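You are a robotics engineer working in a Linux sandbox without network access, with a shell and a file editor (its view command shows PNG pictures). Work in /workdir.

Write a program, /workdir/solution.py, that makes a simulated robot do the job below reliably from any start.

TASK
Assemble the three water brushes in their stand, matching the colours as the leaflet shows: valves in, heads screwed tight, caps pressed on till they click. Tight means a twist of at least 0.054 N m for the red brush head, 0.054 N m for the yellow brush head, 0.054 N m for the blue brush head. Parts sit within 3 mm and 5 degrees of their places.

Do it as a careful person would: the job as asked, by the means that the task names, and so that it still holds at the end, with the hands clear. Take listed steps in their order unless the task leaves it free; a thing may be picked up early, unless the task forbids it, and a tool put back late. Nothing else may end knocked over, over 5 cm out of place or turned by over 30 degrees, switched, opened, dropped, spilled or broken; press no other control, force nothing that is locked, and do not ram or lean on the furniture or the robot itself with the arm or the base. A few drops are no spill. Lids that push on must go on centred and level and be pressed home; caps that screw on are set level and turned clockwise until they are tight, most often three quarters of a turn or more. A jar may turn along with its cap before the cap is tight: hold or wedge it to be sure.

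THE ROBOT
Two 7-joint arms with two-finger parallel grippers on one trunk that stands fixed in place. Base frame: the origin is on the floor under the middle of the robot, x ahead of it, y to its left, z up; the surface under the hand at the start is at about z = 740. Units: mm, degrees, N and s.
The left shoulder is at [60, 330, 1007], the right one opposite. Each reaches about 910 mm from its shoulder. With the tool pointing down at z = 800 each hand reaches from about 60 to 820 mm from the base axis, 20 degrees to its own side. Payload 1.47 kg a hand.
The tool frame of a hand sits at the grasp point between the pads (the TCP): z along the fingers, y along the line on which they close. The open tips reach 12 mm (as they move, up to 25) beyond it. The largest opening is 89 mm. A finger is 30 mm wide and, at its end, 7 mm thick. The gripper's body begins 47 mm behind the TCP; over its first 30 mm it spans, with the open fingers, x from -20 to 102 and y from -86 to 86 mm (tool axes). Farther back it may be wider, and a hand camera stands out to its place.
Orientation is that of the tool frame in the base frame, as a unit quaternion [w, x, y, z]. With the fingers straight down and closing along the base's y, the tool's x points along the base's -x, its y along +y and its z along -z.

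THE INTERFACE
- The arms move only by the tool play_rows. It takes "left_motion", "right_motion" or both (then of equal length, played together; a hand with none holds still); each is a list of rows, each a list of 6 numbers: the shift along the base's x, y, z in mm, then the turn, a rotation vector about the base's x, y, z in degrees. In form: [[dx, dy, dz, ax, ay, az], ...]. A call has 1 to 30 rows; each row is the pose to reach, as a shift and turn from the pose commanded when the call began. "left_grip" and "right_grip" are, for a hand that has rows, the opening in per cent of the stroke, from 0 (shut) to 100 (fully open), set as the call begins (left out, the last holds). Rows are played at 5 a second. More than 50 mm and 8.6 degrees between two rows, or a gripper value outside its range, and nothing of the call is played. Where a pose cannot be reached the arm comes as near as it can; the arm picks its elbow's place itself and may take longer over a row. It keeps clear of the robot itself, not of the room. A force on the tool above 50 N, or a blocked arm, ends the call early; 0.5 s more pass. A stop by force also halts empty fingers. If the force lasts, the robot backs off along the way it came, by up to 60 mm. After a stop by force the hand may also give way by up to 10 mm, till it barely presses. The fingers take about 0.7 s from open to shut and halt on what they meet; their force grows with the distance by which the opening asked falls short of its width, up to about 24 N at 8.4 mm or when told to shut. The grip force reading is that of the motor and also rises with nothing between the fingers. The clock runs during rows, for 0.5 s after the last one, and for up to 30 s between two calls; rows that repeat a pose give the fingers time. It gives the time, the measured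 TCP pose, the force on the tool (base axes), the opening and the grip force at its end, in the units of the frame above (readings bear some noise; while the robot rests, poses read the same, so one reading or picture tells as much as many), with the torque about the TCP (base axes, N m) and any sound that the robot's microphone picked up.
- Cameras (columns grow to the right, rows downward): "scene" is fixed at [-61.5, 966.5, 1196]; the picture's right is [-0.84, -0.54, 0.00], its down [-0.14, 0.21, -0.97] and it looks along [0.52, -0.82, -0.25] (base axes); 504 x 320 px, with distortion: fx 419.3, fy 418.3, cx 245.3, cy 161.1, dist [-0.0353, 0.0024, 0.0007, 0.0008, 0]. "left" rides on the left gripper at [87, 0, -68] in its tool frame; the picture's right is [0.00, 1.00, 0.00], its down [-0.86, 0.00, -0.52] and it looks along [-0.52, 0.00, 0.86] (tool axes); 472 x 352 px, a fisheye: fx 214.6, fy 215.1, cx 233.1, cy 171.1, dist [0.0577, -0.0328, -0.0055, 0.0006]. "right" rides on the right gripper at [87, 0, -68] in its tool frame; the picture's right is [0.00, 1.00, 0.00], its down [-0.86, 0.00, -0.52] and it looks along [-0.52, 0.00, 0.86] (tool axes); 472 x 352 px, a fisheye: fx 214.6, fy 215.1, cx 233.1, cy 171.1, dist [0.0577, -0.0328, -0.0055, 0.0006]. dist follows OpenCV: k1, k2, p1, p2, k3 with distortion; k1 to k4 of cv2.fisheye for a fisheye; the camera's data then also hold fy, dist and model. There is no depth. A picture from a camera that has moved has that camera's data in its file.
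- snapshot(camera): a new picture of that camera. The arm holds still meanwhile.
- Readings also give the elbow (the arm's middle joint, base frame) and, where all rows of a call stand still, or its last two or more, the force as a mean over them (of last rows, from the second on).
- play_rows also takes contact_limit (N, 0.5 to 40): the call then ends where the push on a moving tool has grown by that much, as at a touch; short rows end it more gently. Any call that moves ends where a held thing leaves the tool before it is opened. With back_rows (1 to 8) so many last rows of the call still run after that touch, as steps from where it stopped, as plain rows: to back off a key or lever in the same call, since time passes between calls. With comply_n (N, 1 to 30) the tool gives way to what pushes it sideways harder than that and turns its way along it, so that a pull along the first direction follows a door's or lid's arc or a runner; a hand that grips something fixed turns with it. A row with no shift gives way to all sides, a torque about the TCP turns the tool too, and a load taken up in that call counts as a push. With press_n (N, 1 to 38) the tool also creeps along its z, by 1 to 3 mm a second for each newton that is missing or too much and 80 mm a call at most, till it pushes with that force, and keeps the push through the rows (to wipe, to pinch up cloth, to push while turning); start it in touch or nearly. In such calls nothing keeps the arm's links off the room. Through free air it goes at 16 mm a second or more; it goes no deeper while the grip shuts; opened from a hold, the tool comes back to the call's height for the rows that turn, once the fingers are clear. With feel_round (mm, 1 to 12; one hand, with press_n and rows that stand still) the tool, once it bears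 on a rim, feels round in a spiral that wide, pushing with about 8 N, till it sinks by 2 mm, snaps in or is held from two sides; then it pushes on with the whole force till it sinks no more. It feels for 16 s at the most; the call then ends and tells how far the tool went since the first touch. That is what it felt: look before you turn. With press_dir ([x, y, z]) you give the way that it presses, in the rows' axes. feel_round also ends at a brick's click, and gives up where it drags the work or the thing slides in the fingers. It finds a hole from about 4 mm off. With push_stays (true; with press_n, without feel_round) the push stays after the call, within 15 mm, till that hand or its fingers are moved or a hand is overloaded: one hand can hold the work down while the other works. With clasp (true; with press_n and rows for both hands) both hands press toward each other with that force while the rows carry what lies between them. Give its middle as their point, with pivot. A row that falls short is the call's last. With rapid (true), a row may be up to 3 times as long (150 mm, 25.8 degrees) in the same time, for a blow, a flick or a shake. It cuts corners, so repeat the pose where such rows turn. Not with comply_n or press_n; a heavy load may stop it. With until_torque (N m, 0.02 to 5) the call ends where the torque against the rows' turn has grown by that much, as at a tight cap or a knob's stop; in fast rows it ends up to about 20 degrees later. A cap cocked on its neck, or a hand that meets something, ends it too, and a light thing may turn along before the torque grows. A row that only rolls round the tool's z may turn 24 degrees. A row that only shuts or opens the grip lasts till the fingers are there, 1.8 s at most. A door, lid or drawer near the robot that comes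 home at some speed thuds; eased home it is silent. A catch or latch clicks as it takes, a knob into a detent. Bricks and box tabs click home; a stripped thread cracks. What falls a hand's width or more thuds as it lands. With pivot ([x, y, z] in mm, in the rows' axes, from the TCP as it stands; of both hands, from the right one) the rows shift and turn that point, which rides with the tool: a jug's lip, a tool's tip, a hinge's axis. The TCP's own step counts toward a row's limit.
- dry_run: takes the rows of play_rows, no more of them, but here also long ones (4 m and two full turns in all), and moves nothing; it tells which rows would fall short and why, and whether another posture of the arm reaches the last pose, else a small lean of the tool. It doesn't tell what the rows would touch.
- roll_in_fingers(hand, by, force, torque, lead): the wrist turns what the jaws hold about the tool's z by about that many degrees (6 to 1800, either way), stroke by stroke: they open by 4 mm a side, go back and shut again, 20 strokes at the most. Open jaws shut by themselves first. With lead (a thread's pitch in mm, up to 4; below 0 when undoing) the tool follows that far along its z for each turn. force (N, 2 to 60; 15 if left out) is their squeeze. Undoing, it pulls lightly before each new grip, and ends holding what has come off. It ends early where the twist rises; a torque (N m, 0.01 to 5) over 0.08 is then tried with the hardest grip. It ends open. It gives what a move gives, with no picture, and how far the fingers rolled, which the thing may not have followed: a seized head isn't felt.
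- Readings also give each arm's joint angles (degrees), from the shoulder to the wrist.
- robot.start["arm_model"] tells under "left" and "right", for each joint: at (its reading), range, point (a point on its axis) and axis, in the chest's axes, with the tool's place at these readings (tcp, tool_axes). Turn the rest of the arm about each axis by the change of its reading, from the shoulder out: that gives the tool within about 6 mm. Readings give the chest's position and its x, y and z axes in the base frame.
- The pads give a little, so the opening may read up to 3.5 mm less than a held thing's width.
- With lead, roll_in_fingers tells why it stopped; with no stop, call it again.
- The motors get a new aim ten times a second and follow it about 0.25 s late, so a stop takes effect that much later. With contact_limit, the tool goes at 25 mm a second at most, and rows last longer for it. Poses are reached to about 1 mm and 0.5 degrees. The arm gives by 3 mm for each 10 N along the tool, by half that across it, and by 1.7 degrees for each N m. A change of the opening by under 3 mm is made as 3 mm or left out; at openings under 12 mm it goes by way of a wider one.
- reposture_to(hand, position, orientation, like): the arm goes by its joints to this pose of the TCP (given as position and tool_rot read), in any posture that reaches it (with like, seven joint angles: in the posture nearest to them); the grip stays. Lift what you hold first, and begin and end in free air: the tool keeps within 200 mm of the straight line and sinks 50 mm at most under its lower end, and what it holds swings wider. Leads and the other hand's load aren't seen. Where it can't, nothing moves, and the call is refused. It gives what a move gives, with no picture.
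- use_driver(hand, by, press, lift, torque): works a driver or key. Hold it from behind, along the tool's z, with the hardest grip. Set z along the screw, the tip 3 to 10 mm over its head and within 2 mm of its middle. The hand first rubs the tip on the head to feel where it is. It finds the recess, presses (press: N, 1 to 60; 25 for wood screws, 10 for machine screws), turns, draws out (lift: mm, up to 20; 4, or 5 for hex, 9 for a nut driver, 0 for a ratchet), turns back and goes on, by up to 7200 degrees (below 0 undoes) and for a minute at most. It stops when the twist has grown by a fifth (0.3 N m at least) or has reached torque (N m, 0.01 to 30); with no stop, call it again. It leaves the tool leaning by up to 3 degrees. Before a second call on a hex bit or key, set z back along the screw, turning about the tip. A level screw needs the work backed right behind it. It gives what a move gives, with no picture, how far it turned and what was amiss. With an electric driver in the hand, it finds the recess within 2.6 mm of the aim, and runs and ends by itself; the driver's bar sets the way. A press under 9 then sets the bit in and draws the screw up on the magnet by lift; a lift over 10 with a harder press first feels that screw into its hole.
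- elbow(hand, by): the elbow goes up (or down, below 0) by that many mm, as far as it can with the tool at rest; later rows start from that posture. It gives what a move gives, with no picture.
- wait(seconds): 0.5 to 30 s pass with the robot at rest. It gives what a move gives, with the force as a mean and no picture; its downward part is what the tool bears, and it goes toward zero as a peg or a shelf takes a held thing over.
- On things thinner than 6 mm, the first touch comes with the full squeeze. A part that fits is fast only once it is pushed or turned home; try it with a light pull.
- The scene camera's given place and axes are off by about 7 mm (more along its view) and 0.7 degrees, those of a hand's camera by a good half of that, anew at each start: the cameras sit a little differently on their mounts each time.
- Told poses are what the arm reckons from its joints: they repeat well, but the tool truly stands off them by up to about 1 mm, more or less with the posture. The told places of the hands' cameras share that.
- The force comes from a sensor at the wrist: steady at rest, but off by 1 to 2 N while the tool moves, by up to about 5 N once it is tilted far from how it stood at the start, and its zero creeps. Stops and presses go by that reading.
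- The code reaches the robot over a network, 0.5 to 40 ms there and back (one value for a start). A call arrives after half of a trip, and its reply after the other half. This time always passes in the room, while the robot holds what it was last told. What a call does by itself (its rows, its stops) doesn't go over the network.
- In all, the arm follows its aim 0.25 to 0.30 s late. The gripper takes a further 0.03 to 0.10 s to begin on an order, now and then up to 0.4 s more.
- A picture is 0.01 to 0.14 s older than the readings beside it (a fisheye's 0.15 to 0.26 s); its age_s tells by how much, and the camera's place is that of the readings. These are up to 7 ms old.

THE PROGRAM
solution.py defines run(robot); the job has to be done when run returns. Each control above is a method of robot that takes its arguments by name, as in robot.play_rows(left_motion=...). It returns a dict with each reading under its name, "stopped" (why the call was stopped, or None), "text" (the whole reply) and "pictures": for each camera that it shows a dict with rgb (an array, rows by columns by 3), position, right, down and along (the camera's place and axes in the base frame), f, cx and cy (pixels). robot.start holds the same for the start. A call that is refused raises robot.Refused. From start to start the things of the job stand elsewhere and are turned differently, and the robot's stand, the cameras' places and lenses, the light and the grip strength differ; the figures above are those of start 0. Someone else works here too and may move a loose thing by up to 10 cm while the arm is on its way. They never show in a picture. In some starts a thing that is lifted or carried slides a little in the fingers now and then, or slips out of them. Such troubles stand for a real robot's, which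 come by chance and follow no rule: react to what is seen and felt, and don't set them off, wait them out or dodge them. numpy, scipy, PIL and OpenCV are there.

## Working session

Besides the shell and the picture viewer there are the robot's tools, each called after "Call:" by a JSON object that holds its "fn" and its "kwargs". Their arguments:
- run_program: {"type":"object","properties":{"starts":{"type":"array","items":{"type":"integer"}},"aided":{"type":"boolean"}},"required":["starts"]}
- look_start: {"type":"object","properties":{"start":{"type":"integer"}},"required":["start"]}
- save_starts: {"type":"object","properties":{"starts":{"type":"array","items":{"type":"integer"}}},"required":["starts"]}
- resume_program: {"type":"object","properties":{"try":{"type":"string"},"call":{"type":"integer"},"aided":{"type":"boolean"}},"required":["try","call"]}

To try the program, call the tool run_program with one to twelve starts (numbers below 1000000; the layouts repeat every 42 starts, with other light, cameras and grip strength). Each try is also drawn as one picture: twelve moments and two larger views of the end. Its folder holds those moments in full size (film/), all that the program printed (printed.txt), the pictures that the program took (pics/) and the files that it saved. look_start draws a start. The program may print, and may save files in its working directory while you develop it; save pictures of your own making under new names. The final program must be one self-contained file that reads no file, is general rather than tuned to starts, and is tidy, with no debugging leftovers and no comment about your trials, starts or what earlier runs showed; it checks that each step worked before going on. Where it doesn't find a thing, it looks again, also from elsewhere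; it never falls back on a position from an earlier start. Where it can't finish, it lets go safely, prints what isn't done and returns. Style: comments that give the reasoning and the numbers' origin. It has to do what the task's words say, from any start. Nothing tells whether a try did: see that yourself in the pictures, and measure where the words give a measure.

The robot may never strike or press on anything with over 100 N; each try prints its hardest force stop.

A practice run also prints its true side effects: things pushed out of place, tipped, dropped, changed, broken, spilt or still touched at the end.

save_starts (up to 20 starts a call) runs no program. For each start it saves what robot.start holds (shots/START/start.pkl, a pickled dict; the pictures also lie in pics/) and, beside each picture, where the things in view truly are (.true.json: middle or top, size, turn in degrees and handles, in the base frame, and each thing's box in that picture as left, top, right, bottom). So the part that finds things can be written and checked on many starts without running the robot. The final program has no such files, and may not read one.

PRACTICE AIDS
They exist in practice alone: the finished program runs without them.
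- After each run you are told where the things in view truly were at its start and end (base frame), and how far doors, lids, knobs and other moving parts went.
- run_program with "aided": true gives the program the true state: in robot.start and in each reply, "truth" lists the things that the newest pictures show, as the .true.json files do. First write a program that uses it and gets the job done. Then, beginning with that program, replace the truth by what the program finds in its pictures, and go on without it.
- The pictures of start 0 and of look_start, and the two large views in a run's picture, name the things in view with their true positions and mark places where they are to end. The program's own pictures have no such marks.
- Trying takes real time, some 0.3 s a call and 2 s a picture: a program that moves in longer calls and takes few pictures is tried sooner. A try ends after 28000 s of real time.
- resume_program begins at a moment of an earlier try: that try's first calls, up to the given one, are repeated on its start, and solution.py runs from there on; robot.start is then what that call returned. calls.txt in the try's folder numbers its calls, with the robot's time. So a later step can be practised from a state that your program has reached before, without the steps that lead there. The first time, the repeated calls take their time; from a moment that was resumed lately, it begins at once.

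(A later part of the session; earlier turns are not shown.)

Call:
{"fn": "run_program", "kwargs": {"starts": [9,12,14,15,17,19,20,21,22,23,24,39], "aided": true}}

```text
start 9: the program ran to its end; ended at 891 s after 567 calls; force stops 0; side effects: none; picture: runs/023_start9/film.png
truly, at the start (base frame, mm): water brush stand middle [646.0, -3.0, 758.0], turned 178.0 degrees; red water brush barrel middle [614.0, 230.0, 768.0], turned -93.0 degrees; flow valve middle [751.0, 446.0, 746.0], turned -4.0 degrees; yellow water brush barrel middle [622.0, 354.0, 768.0], turned -93.0 degrees; flow valve middle [690.0, 318.0, 760.0], turned 178.0 degrees; blue water brush barrel middle [618.0, 292.0, 768.0], turned -93.0 degrees; flow valve middle [705.0, 179.0, 751.0], turned 88.0 degrees; red brush head middle [759.0, -110.0, 758.0], turned 42.0 degrees; red brush cap middle [591.0, -90.0, 759.0], turned 81.0 degrees; yellow brush head middle [605.0, -374.0, 750.0], turned 82.0 degrees; yellow brush cap middle [589.0, -186.0, 759.0], turned 22.0 degrees; blue brush head middle [792.0, -23.0, 750.0], turned -131.0 degrees; blue brush cap middle [709.0, -350.0, 750.0], turned -63.0 degrees; water brush parts board middle [685.0, -180.0, 748.0], turned -90.0 degrees; water brush parts board middle [647.0, 291.0, 751.0], turned -93.0 degrees
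truly, at the end (base frame, mm): water brush stand middle [646.0, -3.0, 758.0], turned 178.0 degrees; red water brush barrel middle [718.0, 244.0, 770.0], turned 151.0 degrees; flow valve middle [751.0, 446.0, 746.0], turned -4.0 degrees; yellow water brush barrel middle [646.0, -7.0, 799.0], turned 178.0 degrees; flow valve middle [420.0, 200.0, 751.0], turned -46.0 degrees; blue water brush barrel middle [590.0, -4.0, 799.0], turned 178.0 degrees; flow valve middle [421.0, 80.0, 746.0], turned 91.0 degrees; red brush head middle [759.0, -110.0, 758.0], turned 42.0 degrees; red brush cap middle [591.0, -90.0, 759.0], turned 81.0 degrees; yellow brush head middle [605.0, -374.0, 750.0], turned 82.0 degrees; yellow brush cap middle [589.0, -186.0, 759.0], turned 22.0 degrees; blue brush head middle [792.0, -23.0, 750.0], turned -131.0 degrees; blue brush cap middle [709.0, -350.0, 750.0], turned -63.0 degrees; red painting shirt middle [612.0, -487.0, 762.0], its own corners (two of the hem, then the upper outer ends) [[592.0, -529.0, 741.0], [627.0, -494.0, 762.0], [546.0, -571.0, 743.0], [687.0, -519.0, 741.0]], the middle of its top edge [534.0, -387.0, 744.0], 24% lying open; water brush parts board middle [647.0, 291.0, 751.0], turned -93.0 degrees
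3 fast; clock 891.0 real 1670 cpu 142

start 12: the program ran to its end; ended at 1381 s after 849 calls; force stops 0; side effects: none; picture: runs/023_start12/film.png
truly, at the start (base frame, mm): water brush stand middle [583.0, 13.0, 758.0], turned 68.0 degrees; red water brush barrel middle [605.0, 168.0, 768.0], turned -90.0 degrees; flow valve middle [802.0, 290.0, 746.0], turned -105.0 degrees; yellow water brush barrel middle [606.0, 292.0, 768.0], turned -90.0 degrees; flow valve middle [705.0, 138.0, 760.0], turned 114.0 degrees; blue water brush barrel middle [605.0, 230.0, 768.0], turned -90.0 degrees; red brush head middle [555.0, -208.0, 758.0], turned 72.0 degrees; red brush cap middle [550.0, -255.0, 759.0], turned -169.0 degrees; yellow brush head middle [750.0, -217.0, 749.0], turned 10.0 degrees; yellow brush cap middle [542.0, -147.0, 759.0], turned -43.0 degrees; blue brush head middle [767.0, -178.0, 749.0], turned 4.0 degrees; blue brush cap middle [721.0, -326.0, 758.0], turned 116.0 degrees; water brush parts board middle [635.0, -230.0, 748.0], turned -90.0 degrees; red painting shirt middle [562.0, -537.0, 762.0], its own corners (two of the hem, then the upper outer ends) [[542.0, -579.0, 741.0], [577.0, -544.0, 762.0], [496.0, -621.0, 743.0], [637.0, -569.0, 741.0]], the middle of its top edge [484.0, -437.0, 744.0], 24% lying open
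truly, at the end (base frame, mm): water brush stand middle [583.0, 13.0, 758.0], turned 68.0 degrees; red water brush barrel middle [558.0, -37.0, 799.0], turned -114.0 degrees; flow valve middle [601.0, 67.0, 851.0], turned 78.0 degrees; yellow water brush barrel middle [580.0, 15.0, 799.0], turned -115.0 degrees; flow valve middle [558.0, -37.0, 851.0], turned 151.0 degrees; blue water brush barrel middle [601.0, 67.0, 799.0], turned -114.0 degrees; flow valve middle [580.0, 15.0, 851.0], turned -63.0 degrees; red brush head middle [558.0, -37.0, 867.0], turned -125.0 degrees; red brush cap middle [558.0, -37.0, 890.0], turned -166.0 degrees; yellow brush head middle [580.0, 15.0, 868.0], turned 80.0 degrees; yellow brush cap middle [580.0, 15.0, 890.0], turned 174.0 degrees; blue brush head middle [601.0, 67.0, 870.0], turned -34.0 degrees; blue brush cap middle [601.0, 67.0, 890.0], turned 158.0 degrees; red painting shirt middle [562.0, -537.0, 762.0], its own corners (two of the hem, then the upper outer ends) [[542.0, -579.0, 741.0], [577.0, -544.0, 762.0], [496.0, -621.0, 743.0], [637.0, -569.0, 741.0]], the middle of its top edge [484.0, -437.0, 744.0], 24% lying open
12 fast; clock 1380.8 real 2512 cpu 181

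start 14: the program ran to its end; ended at 1972 s after 1261 calls; force stops 0; side effects: none; picture: runs/023_start14/film.png
truly, at the start (base frame, mm): water brush stand middle [573.0, 98.0, 758.0], turned -97.0 degrees; red water brush barrel middle [600.0, 267.0, 768.0], turned -92.0 degrees; flow valve middle [540.0, 234.0, 760.0], turned 175.0 degrees; yellow water brush barrel middle [605.0, 391.0, 768.0], turned -92.0 degrees; flow valve middle [517.0, 436.0, 746.0], turned -70.0 degrees; blue water brush barrel middle [602.0, 329.0, 768.0], turned -92.0 degrees; flow valve middle [685.0, 269.0, 760.0], turned 147.0 degrees; red brush head middle [662.0, -213.0, 758.0], turned 101.0 degrees; red brush cap middle [597.0, -42.0, 759.0], turned 74.0 degrees; yellow brush head middle [598.0, -115.0, 758.0], turned -91.0 degrees; yellow brush cap middle [569.0, -142.0, 759.0], turned 10.0 degrees; blue brush head middle [748.0, -58.0, 750.0], turned -43.0 degrees; blue brush cap middle [624.0, -165.0, 759.0], turned -98.0 degrees; water brush parts board middle [632.0, -123.0, 748.0], turned -83.0 degrees; water brush parts board middle [631.0, 328.0, 751.0], turned -92.0 degrees
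truly, at the end (base frame, mm): water brush stand middle [573.0, 98.0, 758.0], turned -97.0 degrees; red water brush barrel middle [584.0, 153.0, 799.0], turned -99.0 degrees; yellow water brush barrel middle [577.0, 98.0, 799.0], turned -100.0 degrees; blue water brush barrel middle [570.0, 42.0, 799.0], turned -99.0 degrees; red brush head middle [584.0, 153.0, 867.0], turned -159.0 degrees; red brush cap middle [584.0, 153.0, 890.0], turned -129.0 degrees; yellow brush head middle [577.0, 98.0, 868.0], turned -174.0 degrees; yellow brush cap middle [577.0, 98.0, 890.0], turned -159.0 degrees; blue brush head middle [570.0, 42.0, 870.0], turned 101.0 degrees; blue brush cap middle [570.0, 42.0, 890.0], turned -117.0 degrees; red painting shirt middle [562.0, -437.0, 762.0], its own corners (two of the hem, then the upper outer ends) [[542.0, -479.0, 741.0], [576.0, -444.0, 762.0], [496.0, -521.0, 743.0], [637.0, -469.0, 741.0]], the middle of its top edge [484.0, -337.0, 744.0], 24% lying open; water brush parts board middle [631.0, 328.0, 751.0], turned -92.0 degrees
12 fast; clock 1972.3 real 3353 cpu 317

start 15: the program ran to its end; ended at 1345 s after 862 calls; force stops 0; side effects: none; picture: runs/023_start15/film.png
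truly, at the start (base frame, mm): water brush stand middle [593.0, -45.0, 758.0], turned 15.0 degrees; red water brush barrel middle [622.0, 163.0, 768.0], turned -85.0 degrees; flow valve middle [748.0, 361.0, 746.0], turned -22.0 degrees; yellow water brush barrel middle [611.0, 287.0, 768.0], turned -85.0 degrees; flow valve middle [693.0, 134.0, 760.0], turned 115.0 degrees; blue water brush barrel middle [616.0, 225.0, 768.0], turned -85.0 degrees; flow valve middle [532.0, 176.0, 746.0], turned -78.0 degrees; red brush head middle [569.0, -293.0, 758.0], turned -22.0 degrees; red brush cap middle [642.0, -176.0, 759.0], turned -166.0 degrees; yellow brush head middle [683.0, -259.0, 758.0], turned 106.0 degrees; yellow brush cap middle [635.0, -247.0, 759.0], turned 100.0 degrees; blue brush head middle [578.0, -346.0, 752.0], turned -167.0 degrees; blue brush cap middle [526.0, -203.0, 756.0], turned -129.0 degrees; red painting shirt middle [562.0, -537.0, 762.0], its own corners (two of the hem, then the upper outer ends) [[542.0, -579.0, 741.0], [577.0, -544.0, 762.0], [496.0, -621.0, 743.0], [637.0, -569.0, 741.0]], the middle of its top edge [484.0, -437.0, 744.0], 24% lying open
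truly, at the end (base frame, mm): water brush stand middle [593.0, -45.0, 758.0], turned 15.0 degrees; red water brush barrel middle [538.0, -56.0, 799.0], turned -167.0 degrees; flow valve middle [592.0, -41.0, 851.0], turned 153.0 degrees; yellow water brush barrel middle [592.0, -42.0, 799.0], turned -167.0 degrees; flow valve middle [538.0, -56.0, 851.0], turned 72.0 degrees; blue water brush barrel middle [646.0, -26.0, 799.0], turned -165.0 degrees; flow valve middle [532.0, 176.0, 746.0], turned -78.0 degrees; red brush head middle [538.0, -56.0, 867.0], turned -170.0 degrees; red brush cap middle [538.0, -56.0, 890.0], turned 173.0 degrees; yellow brush head middle [592.0, -41.0, 868.0], turned 166.0 degrees; yellow brush cap middle [592.0, -41.0, 890.0], turned -179.0 degrees; blue brush head middle [578.0, -346.0, 752.0], turned -168.0 degrees; blue brush cap middle [526.0, -203.0, 756.0], turned -129.0 degrees; red painting shirt middle [562.0, -537.0, 762.0], its own corners (two of the hem, then the upper outer ends) [[542.0, -579.0, 741.0], [577.0, -544.0, 762.0], [496.0, -621.0, 743.0], [637.0, -569.0, 741.0]], the middle of its top edge [484.0, -437.0, 744.0], 24% lying open
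9 fast; clock 1344.7 real 2324 cpu 205

start 17: the program ran to its end; ended at 1362 s after 848 calls; force stops 0; side effects: none; picture: runs/023_start17/film.png
truly, at the start (base frame, mm): water brush stand middle [658.0, -12.0, 758.0], turned -32.0 degrees; red water brush barrel middle [656.0, 168.0, 768.0], turned -90.0 degrees; flow valve middle [732.0, 377.0, 746.0], turned -7.0 degrees; yellow water brush barrel middle [656.0, 292.0, 768.0], turned -90.0 degrees; flow valve middle [683.0, 336.0, 751.0], turned -112.0 degrees; blue water brush barrel middle [656.0, 230.0, 768.0], turned -90.0 degrees; flow valve middle [705.0, 138.0, 760.0], turned -121.0 degrees; red brush head middle [587.0, -275.0, 758.0], turned 66.0 degrees; red brush cap middle [758.0, -171.0, 759.0], turned -4.0 degrees; yellow brush head middle [676.0, -319.0, 758.0], turned 86.0 degrees; yellow brush cap middle [507.0, -238.0, 750.0], turned 178.0 degrees; blue brush head middle [688.0, -152.0, 758.0], turned 79.0 degrees; blue brush cap middle [829.0, -350.0, 750.0], turned 169.0 degrees; red painting shirt middle [612.0, -537.0, 762.0], its own corners (two of the hem, then the upper outer ends) [[592.0, -579.0, 741.0], [627.0, -544.0, 762.0], [546.0, -621.0, 743.0], [687.0, -569.0, 741.0]], the middle of its top edge [534.0, -437.0, 744.0], 24% lying open; water brush parts board middle [685.0, 230.0, 751.0], turned -90.0 degrees
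truly, at the end (base frame, mm): water brush stand middle [658.0, -12.0, 758.0], turned -32.0 degrees; red water brush barrel middle [613.0, 21.0, 799.0], turned -34.0 degrees; yellow water brush barrel middle [660.0, -8.0, 799.0], turned -32.0 degrees; blue water brush barrel middle [707.0, -39.0, 799.0], turned -34.0 degrees; flow valve middle [613.0, 22.0, 851.0], turned 160.0 degrees; red brush head middle [613.0, 21.0, 867.0], turned -126.0 degrees; red brush cap middle [613.0, 21.0, 890.0], turned -121.0 degrees; yellow brush head middle [660.0, -8.0, 868.0], turned -166.0 degrees; yellow brush cap middle [660.0, -8.0, 890.0], turned 174.0 degrees; blue brush head middle [707.0, -39.0, 870.0], turned -122.0 degrees; blue brush cap middle [707.0, -39.0, 890.0], turned -130.0 degrees; red painting shirt middle [612.0, -537.0, 762.0], its own corners (two of the hem, then the upper outer ends) [[592.0, -579.0, 741.0], [627.0, -544.0, 762.0], [546.0, -621.0, 743.0], [687.0, -569.0, 741.0]], the middle of its top edge [534.0, -437.0, 744.0], 24% lying open
12 fast; clock 1362.4 real 2482 cpu 154

start 19: the program ran to its end; ended at 1584 s after 966 calls; force stops 0; side effects: none; picture: runs/023_start19/film.png
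truly, at the start (base frame, mm): water brush stand middle [520.0, -3.0, 758.0], turned 38.0 degrees; red water brush barrel middle [566.0, 169.0, 768.0], turned -100.0 degrees; flow valve middle [767.0, 258.0, 746.0], turned -89.0 degrees; yellow water brush barrel middle [587.0, 292.0, 768.0], turned -100.0 degrees; flow valve middle [637.0, 374.0, 746.0], turned 133.0 degrees; blue water brush barrel middle [577.0, 230.0, 768.0], turned -100.0 degrees; flow valve middle [669.0, 276.0, 760.0], turned -73.0 degrees; red brush head middle [467.0, -170.0, 750.0], turned -162.0 degrees; red brush cap middle [726.0, -110.0, 750.0], turned 73.0 degrees; yellow brush head middle [726.0, -245.0, 759.0], turned -172.0 degrees; yellow brush cap middle [619.0, -177.0, 759.0], turned 111.0 degrees; blue brush head middle [494.0, -291.0, 750.0], turned 28.0 degrees; blue brush cap middle [523.0, -240.0, 755.0], turned -108.0 degrees; water brush parts board middle [635.0, -230.0, 748.0], turned -90.0 degrees; water brush parts board middle [605.0, 225.0, 751.0], turned -100.0 degrees
truly, at the end (base frame, mm): water brush stand middle [520.0, -2.0, 758.0], turned 38.0 degrees; red water brush barrel middle [473.0, -34.0, 799.0], turned -144.0 degrees; yellow water brush barrel middle [517.0, 1.0, 799.0], turned -144.0 degrees; blue water brush barrel middle [561.0, 36.0, 799.0], turned -143.0 degrees; red brush head middle [473.0, -34.0, 867.0], turned 171.0 degrees; red brush cap middle [473.0, -34.0, 890.0], turned 160.0 degrees; yellow brush head middle [517.0, 1.0, 868.0], turned -84.0 degrees; yellow brush cap middle [517.0, 1.0, 890.0], turned -147.0 degrees; blue brush head middle [561.0, 36.0, 870.0], turned 79.0 degrees; blue brush cap middle [561.0, 36.0, 890.0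], turned 140.0 degrees; red painting shirt middle [562.0, -537.0, 762.0], its own corners (two of the hem, then the upper outer ends) [[542.0, -579.0, 741.0], [577.0, -544.0, 762.0], [496.0, -621.0, 743.0], [637.0, -569.0, 741.0]], the middle of its top edge [484.0, -437.0, 744.0], 24% lying open; water brush parts board middle [605.0, 225.0, 751.0], turned -100.0 degrees
12 fast; clock 1583.6 real 2747 cpu 243

start 20: the program ran to its end; ended at 1180 s after 710 calls; force stops 0; side effects: none; picture: runs/023_start20/film.png
truly, at the start (base frame, mm): water brush stand middle [586.0, 51.0, 758.0], turned -8.0 degrees; red water brush barrel middle [606.0, 168.0, 768.0], turned -90.0 degrees; flow valve middle [526.0, 159.0, 751.0], turned -60.0 degrees; yellow water brush barrel middle [606.0, 292.0, 768.0], turned -90.0 degrees; flow valve middle [698.0, 140.0, 760.0], turned -145.0 degrees; blue water brush barrel middle [606.0, 230.0, 768.0], turned -90.0 degrees; flow valve middle [665.0, 337.0, 751.0], turned 11.0 degrees; red brush head middle [717.0, -213.0, 758.0], turned 109.0 degrees; red brush cap middle [630.0, -155.0, 759.0], turned -180.0 degrees; yellow brush head middle [670.0, -194.0, 758.0], turned -99.0 degrees; yellow brush cap middle [811.0, -329.0, 750.0], turned -44.0 degrees; blue brush head middle [677.0, -376.0, 750.0], turned 70.0 degrees; blue brush cap middle [460.0, -265.0, 750.0], turned -163.0 degrees; water brush parts board middle [635.0, -230.0, 748.0], turned -90.0 degrees; water brush parts board middle [635.0, 230.0, 751.0], turned -90.0 degrees
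truly, at the end (base frame, mm): water brush stand middle [586.0, 51.0, 758.0], turned -8.0 degrees; red water brush barrel middle [531.0, 63.0, 799.0], turned 170.0 degrees; yellow water brush barrel middle [587.0, 55.0, 799.0], turned 172.0 degrees; blue water brush barrel middle [642.0, 48.0, 799.0], turned 171.0 degrees; red brush head middle [531.0, 63.0, 867.0], turned -119.0 degrees; red brush cap middle [531.0, 63.0, 890.0], turned -158.0 degrees; yellow brush head middle [587.0, 55.0, 868.0], turned -114.0 degrees; yellow brush cap middle [587.0, 55.0, 890.0], turned 95.0 degrees; blue brush head middle [642.0, 48.0, 870.0], turned 4.0 degrees; blue brush cap middle [642.0, 48.0, 890.0], turned 177.0 degrees; red painting shirt middle [562.0, -537.0, 762.0], its own corners (two of the hem, then the upper outer ends) [[542.0, -579.0, 741.0], [577.0, -544.0, 762.0], [496.0, -621.0, 743.0], [637.0, -569.0, 741.0]], the middle of its top edge [484.0, -437.0, 744.0], 24% lying open
12 fast; clock 1179.7 real 2093 cpu 154

start 21: the program ran to its end; ended at 2329 s after 1645 calls; force stops 0; side effects: none; picture: runs/023_start21/film.png
truly, at the start (base frame, mm): water brush stand middle [545.0, 26.0, 758.0], turned -44.0 degrees; red water brush barrel middle [588.0, 238.0, 768.0], turned -108.0 degrees; flow valve middle [552.0, 385.0, 751.0], turned 152.0 degrees; yellow water brush barrel middle [626.0, 356.0, 768.0], turned -108.0 degrees; flow valve middle [782.0, 270.0, 746.0], turned 73.0 degrees; blue water brush barrel middle [607.0, 297.0, 768.0], turned -108.0 degrees; flow valve middle [726.0, 353.0, 760.0], turned -174.0 degrees; red brush head middle [517.0, -122.0, 750.0], turned -136.0 degrees; red brush cap middle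 [666.0, -361.0, 750.0], turned -62.0 degrees; yellow brush head middle [727.0, -176.0, 759.0], turned 38.0 degrees; yellow brush cap middle [603.0, -102.0, 759.0], turned 75.0 degrees; blue brush head middle [591.0, -158.0, 758.0], turned 29.0 degrees; blue brush cap middle [553.0, -251.0, 759.0], turned -45.0 degrees; water brush parts board middle [635.0, 289.0, 751.0], turned -108.0 degrees; water brush parts board middle [635.0, -180.0, 748.0], turned -90.0 degrees; red painting shirt middle [562.0, -487.0, 762.0], its own corners (two of the hem, then the upper outer ends) [[542.0, -529.0, 741.0], [577.0, -494.0, 762.0], [496.0, -571.0, 743.0], [637.0, -519.0, 741.0]], the middle of its top edge [484.0, -387.0, 744.0], 24% lying open
truly, at the end (base frame, mm): water brush stand middle [545.0, 26.0, 758.0], turned -44.0 degrees; red water brush barrel middle [507.0, 67.0, 799.0], turned 135.0 degrees; yellow water brush barrel middle [547.0, 29.0, 799.0], turned -44.0 degrees; blue water brush barrel middle [588.0, -10.0, 799.0], turned -46.0 degrees; flow valve middle [549.0, 29.0, 855.0], turned -78.0 degrees; red brush head middle [507.0, 67.0, 867.0], turned -65.0 degrees; red brush cap middle [507.0, 67.0, 890.0], turned 92.0 degrees; yellow brush head middle [403.0, -160.0, 749.0], turned 90.0 degrees; yellow brush cap middle [603.0, -102.0, 759.0], turned 75.0 degrees; blue brush head middle [588.0, -10.0, 870.0], turned -166.0 degrees; blue brush cap middle [588.0, -10.0, 890.0], turned -130.0 degrees; red painting shirt middle [562.0, -487.0, 762.0], its own corners (two of the hem, then the upper outer ends) [[542.0, -529.0, 741.0], [577.0, -494.0, 762.0], [496.0, -571.0, 743.0], [637.0, -519.0, 741.0]], the middle of its top edge [484.0, -387.0,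 744.0], 24% lying open; water brush parts board middle [635.0, 289.0, 751.0], turned -108.0 degrees
10 fast; clock 2328.9 real 4408 cpu 236

start 22: the program ran to its end; ended at 1097 s after 646 calls; force stops 0; side effects: none; picture: runs/023_start22/film.png
truly, at the start (base frame, mm): water brush stand middle [520.0, -4.0, 758.0], turned 61.0 degrees; red water brush barrel middle [577.0, 206.0, 768.0], turned -95.0 degrees; flow valve middle [715.0, 214.0, 751.0], turned -127.0 degrees; yellow water brush barrel middle [588.0, 330.0, 768.0], turned -95.0 degrees; flow valve middle [656.0, 268.0, 760.0], turned 175.0 degrees; blue water brush barrel middle [583.0, 268.0, 768.0], turned -95.0 degrees; flow valve middle [713.0, 167.0, 751.0], turned 60.0 degrees; red brush head middle [656.0, -253.0, 758.0], turned -148.0 degrees; red brush cap middle [729.0, -154.0, 759.0], turned -56.0 degrees; yellow brush head middle [765.0, -304.0, 750.0], turned 16.0 degrees; yellow brush cap middle [534.0, -203.0, 758.0], turned -53.0 degrees; blue brush head middle [668.0, -138.0, 758.0], turned -116.0 degrees; blue brush cap middle [663.0, -209.0, 759.0], turned -95.0 degrees; water brush parts board middle [635.0, -230.0, 748.0], turned -90.0 degrees; water brush parts board middle [611.0, 266.0, 751.0], turned -95.0 degrees
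truly, at the end (base frame, mm): water brush stand middle [520.0, -4.0, 758.0], turned 61.0 degrees; red water brush barrel middle [489.0, -51.0, 799.0], turned -121.0 degrees; flow valve middle [516.0, -2.0, 851.0], turned -163.0 degrees; yellow water brush barrel middle [516.0, -2.0, 799.0], turned -121.0 degrees; flow valve middle [489.0, -51.0, 851.0], turned 133.0 degrees; blue water brush barrel middle [543.0, 47.0, 799.0], turned -122.0 degrees; flow valve middle [544.0, 47.0, 851.0], turned 62.0 degrees; red brush head middle [489.0, -51.0, 867.0], turned -149.0 degrees; red brush cap middle [489.0, -51.0, 890.0], turned -146.0 degrees; yellow brush head middle [516.0, -2.0, 868.0], turned 145.0 degrees; yellow brush cap middle [516.0, -2.0, 890.0], turned 179.0 degrees; blue brush head middle [543.0, 47.0, 870.0], turned 164.0 degrees; blue brush cap middle [543.0, 47.0, 890.0], turned -180.0 degrees; red painting shirt middle [562.0, -537.0, 762.0], its own corners (two of the hem, then the upper outer ends) [[542.0, -579.0, 741.0], [577.0, -544.0, 762.0], [496.0, -621.0, 743.0], [637.0, -569.0, 741.0]], the middle of its top edge [484.0, -437.0, 744.0], 24% lying open; water brush parts board middle [611.0, 266.0, 751.0], turned -95.0 degrees
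12 fast; clock 1097.3 real 1934 cpu 146

start 23: the program ran to its end; ended at 1566 s after 983 calls; force stops 0; side effects: pressed on side bench with the arm or base; picture: runs/023_start23/film.png
truly, at the start (base frame, mm): water brush stand middle [554.0, -51.0, 758.0], turned 0.0 degrees; red water brush barrel middle [606.0, 168.0, 768.0], turned -90.0 degrees; flow valve middle [612.0, 261.0, 760.0], turned -56.0 degrees; yellow water brush barrel middle [606.0, 292.0, 768.0], turned -90.0 degrees; blue water brush barrel middle [606.0, 230.0, 768.0], turned -90.0 degrees; flow valve middle [715.0, 70.0, 746.0], turned 52.0 degrees; red brush head middle [694.0, -274.0, 759.0], turned 2.0 degrees; red brush cap middle [626.0, -316.0, 759.0], turned -53.0 degrees; yellow brush head middle [623.0, -159.0, 759.0], turned 180.0 degrees; yellow brush cap middle [724.0, -152.0, 759.0], turned -2.0 degrees; blue brush head middle [583.0, -191.0, 759.0], turned 138.0 degrees; blue brush cap middle [591.0, -267.0, 759.0], turned -129.0 degrees; water brush parts board middle [635.0, -230.0, 748.0], turned -90.0 degrees; water brush parts board middle [635.0, 230.0, 751.0], turned -90.0 degrees
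truly, at the end (base frame, mm): water brush stand middle [554.0, -51.0, 758.0], turned 0.0 degrees; red water brush barrel middle [498.0, -47.0, 799.0], turned 177.0 degrees; yellow water brush barrel middle [553.0, -47.0, 799.0], turned 178.0 degrees; blue water brush barrel middle [610.0, -48.0, 799.0], turned 177.0 degrees; red brush head middle [498.0, -47.0, 867.0], turned -73.0 degrees; red brush cap middle [498.0, -47.0, 890.0], turned -152.0 degrees; yellow brush head middle [553.0, -47.0, 868.0], turned -139.0 degrees; yellow brush cap middle [553.0, -47.0, 890.0], turned -72.0 degrees; blue brush head middle [610.0, -48.0, 870.0], turned -118.0 degrees; blue brush cap middle [610.0, -48.0, 890.0], turned -98.0 degrees; red painting shirt middle [562.0, -537.0, 762.0], its own corners (two of the hem, then the upper outer ends) [[542.0, -579.0, 741.0], [577.0, -544.0, 762.0], [496.0, -621.0, 743.0], [637.0, -569.0, 741.0]], the middle of its top edge [484.0, -437.0, 744.0], 24% lying open
12 fast; clock 1565.9 real 2674 cpu 194

start 24: the program ran to its end; ended at 1288 s after 791 calls; force stops 0; side effects: none; picture: runs/023_start24/film.png
truly, at the start (base frame, mm): water brush stand middle [545.0, -72.0, 758.0], turned 15.0 degrees; red water brush barrel middle [533.0, 100.0, 768.0], turned -118.0 degrees; yellow water brush barrel middle [591.0, 210.0, 768.0], turned -118.0 degrees; flow valve middle [600.0, 67.0, 760.0], turned 10.0 degrees; blue water brush barrel middle [562.0, 155.0, 768.0], turned -118.0 degrees; flow valve middle [687.0, 193.0, 760.0], turned -61.0 degrees; red brush head middle [749.0, -280.0, 751.0], turned 89.0 degrees; red brush cap middle [665.0, -297.0, 759.0], turned -3.0 degrees; yellow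 brush head middle [518.0, -274.0, 751.0], turned -97.0 degrees; yellow brush cap middle [767.0, -427.0, 750.0], turned -3.0 degrees; blue brush head middle [660.0, -472.0, 750.0], turned -91.0 degrees; blue brush cap middle [675.0, -168.0, 750.0], turned 45.0 degrees; water brush parts board middle [635.0, -330.0, 748.0], turned -90.0 degrees; water brush parts board middle [588.0, 141.0, 751.0], turned -118.0 degrees
truly, at the end (base frame, mm): water brush stand middle [545.0, -72.0, 758.0], turned 15.0 degrees; red water brush barrel middle [489.0, -83.0, 799.0], turned -167.0 degrees; flow valve middle [544.0, -69.0, 851.0], turned -156.0 degrees; yellow water brush barrel middle [544.0, -69.0, 799.0], turned -167.0 degrees; flow valve middle [598.0, -54.0, 851.0], turned -157.0 degrees; blue water brush barrel middle [598.0, -54.0, 799.0], turned -167.0 degrees; flow valve middle [489.0, -83.0, 851.0], turned -5.0 degrees; red brush head middle [489.0, -83.0, 867.0], turned -154.0 degrees; red brush cap middle [489.0, -83.0, 890.0], turned 168.0 degrees; yellow brush head middle [544.0, -69.0, 868.0], turned -153.0 degrees; yellow brush cap middle [544.0, -69.0, 890.0], turned 72.0 degrees; blue brush head middle [598.0, -54.0, 870.0], turned 61.0 degrees; blue brush cap middle [598.0, -54.0, 890.0], turned 35.0 degrees; red painting shirt middle [562.0, -637.0, 762.0], its own corners (two of the hem, then the upper outer ends) [[542.0, -679.0, 741.0], [577.0, -644.0, 762.0], [496.0, -721.0, 743.0], [637.0, -669.0, 741.0]], the middle of its top edge [484.0, -537.0, 744.0], 24% lying open; water brush parts board middle [635.0, -330.0, 748.0], turned -90.0 degrees
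12 fast; clock 1287.9 real 2220 cpu 175

start 39: the program ran to its end; ended at 1304 s after 842 calls; force stops 0; side effects: none; picture: runs/023_start39/film.png
truly, at the start (base frame, mm): water brush stand middle [640.0, 49.0, 758.0], turned 12.0 degrees; red water brush barrel middle [676.0, 243.0, 768.0], turned -74.0 degrees; flow valve middle [586.0, 279.0, 751.0], turned -97.0 degrees; yellow water brush barrel middle [641.0, 362.0, 768.0], turned -74.0 degrees; flow valve middle [824.0, 384.0, 746.0], turned 107.0 degrees; blue water brush barrel middle [659.0, 302.0, 768.0], turned -74.0 degrees; flow valve middle [699.0, 219.0, 760.0], turned -170.0 degrees; red brush head middle [770.0, -185.0, 758.0], turned -91.0 degrees; red brush cap middle [803.0, -57.0, 750.0], turned 15.0 degrees; yellow brush head middle [754.0, -269.0, 759.0], turned -168.0 degrees; yellow brush cap middle [683.0, -119.0, 759.0], turned -36.0 degrees; blue brush head middle [715.0, -293.0, 752.0], turned 166.0 degrees; blue brush cap middle [593.0, -202.0, 759.0], turned 78.0 degrees; water brush parts board middle [687.0, 311.0, 751.0], turned -74.0 degrees
truly, at the end (base frame, mm): water brush stand middle [640.0, 49.0, 758.0], turned 12.0 degrees; red water brush barrel middle [585.0, 41.0, 799.0], turned -171.0 degrees; yellow water brush barrel middle [639.0, 53.0, 799.0], turned -171.0 degrees; blue water brush barrel middle [694.0, 64.0, 799.0], turned -169.0 degrees; red brush head middle [585.0, 41.0, 867.0], turned -155.0 degrees; red brush cap middle [585.0, 41.0, 890.0], turned 56.0 degrees; yellow brush head middle [639.0, 53.0, 868.0], turned 173.0 degrees; yellow brush cap middle [639.0, 53.0, 890.0], turned -161.0 degrees; blue brush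 head middle [694.0, 64.0, 870.0], turned -118.0 degrees; blue brush cap middle [694.0, 64.0, 890.0], turned -93.0 degrees; red painting shirt middle [612.0, -487.0, 762.0], its own corners (two of the hem, then the upper outer ends) [[592.0, -529.0, 741.0], [626.0, -494.0, 762.0], [545.0, -571.0, 743.0], [686.0, -519.0, 741.0]], the middle of its top edge [534.0, -387.0, 744.0], 24% lying open; water brush parts board middle [687.0, 311.0, 751.0], turned -74.0 degrees
12 fast; clock 1303.7 real 2279 cpu 146
```

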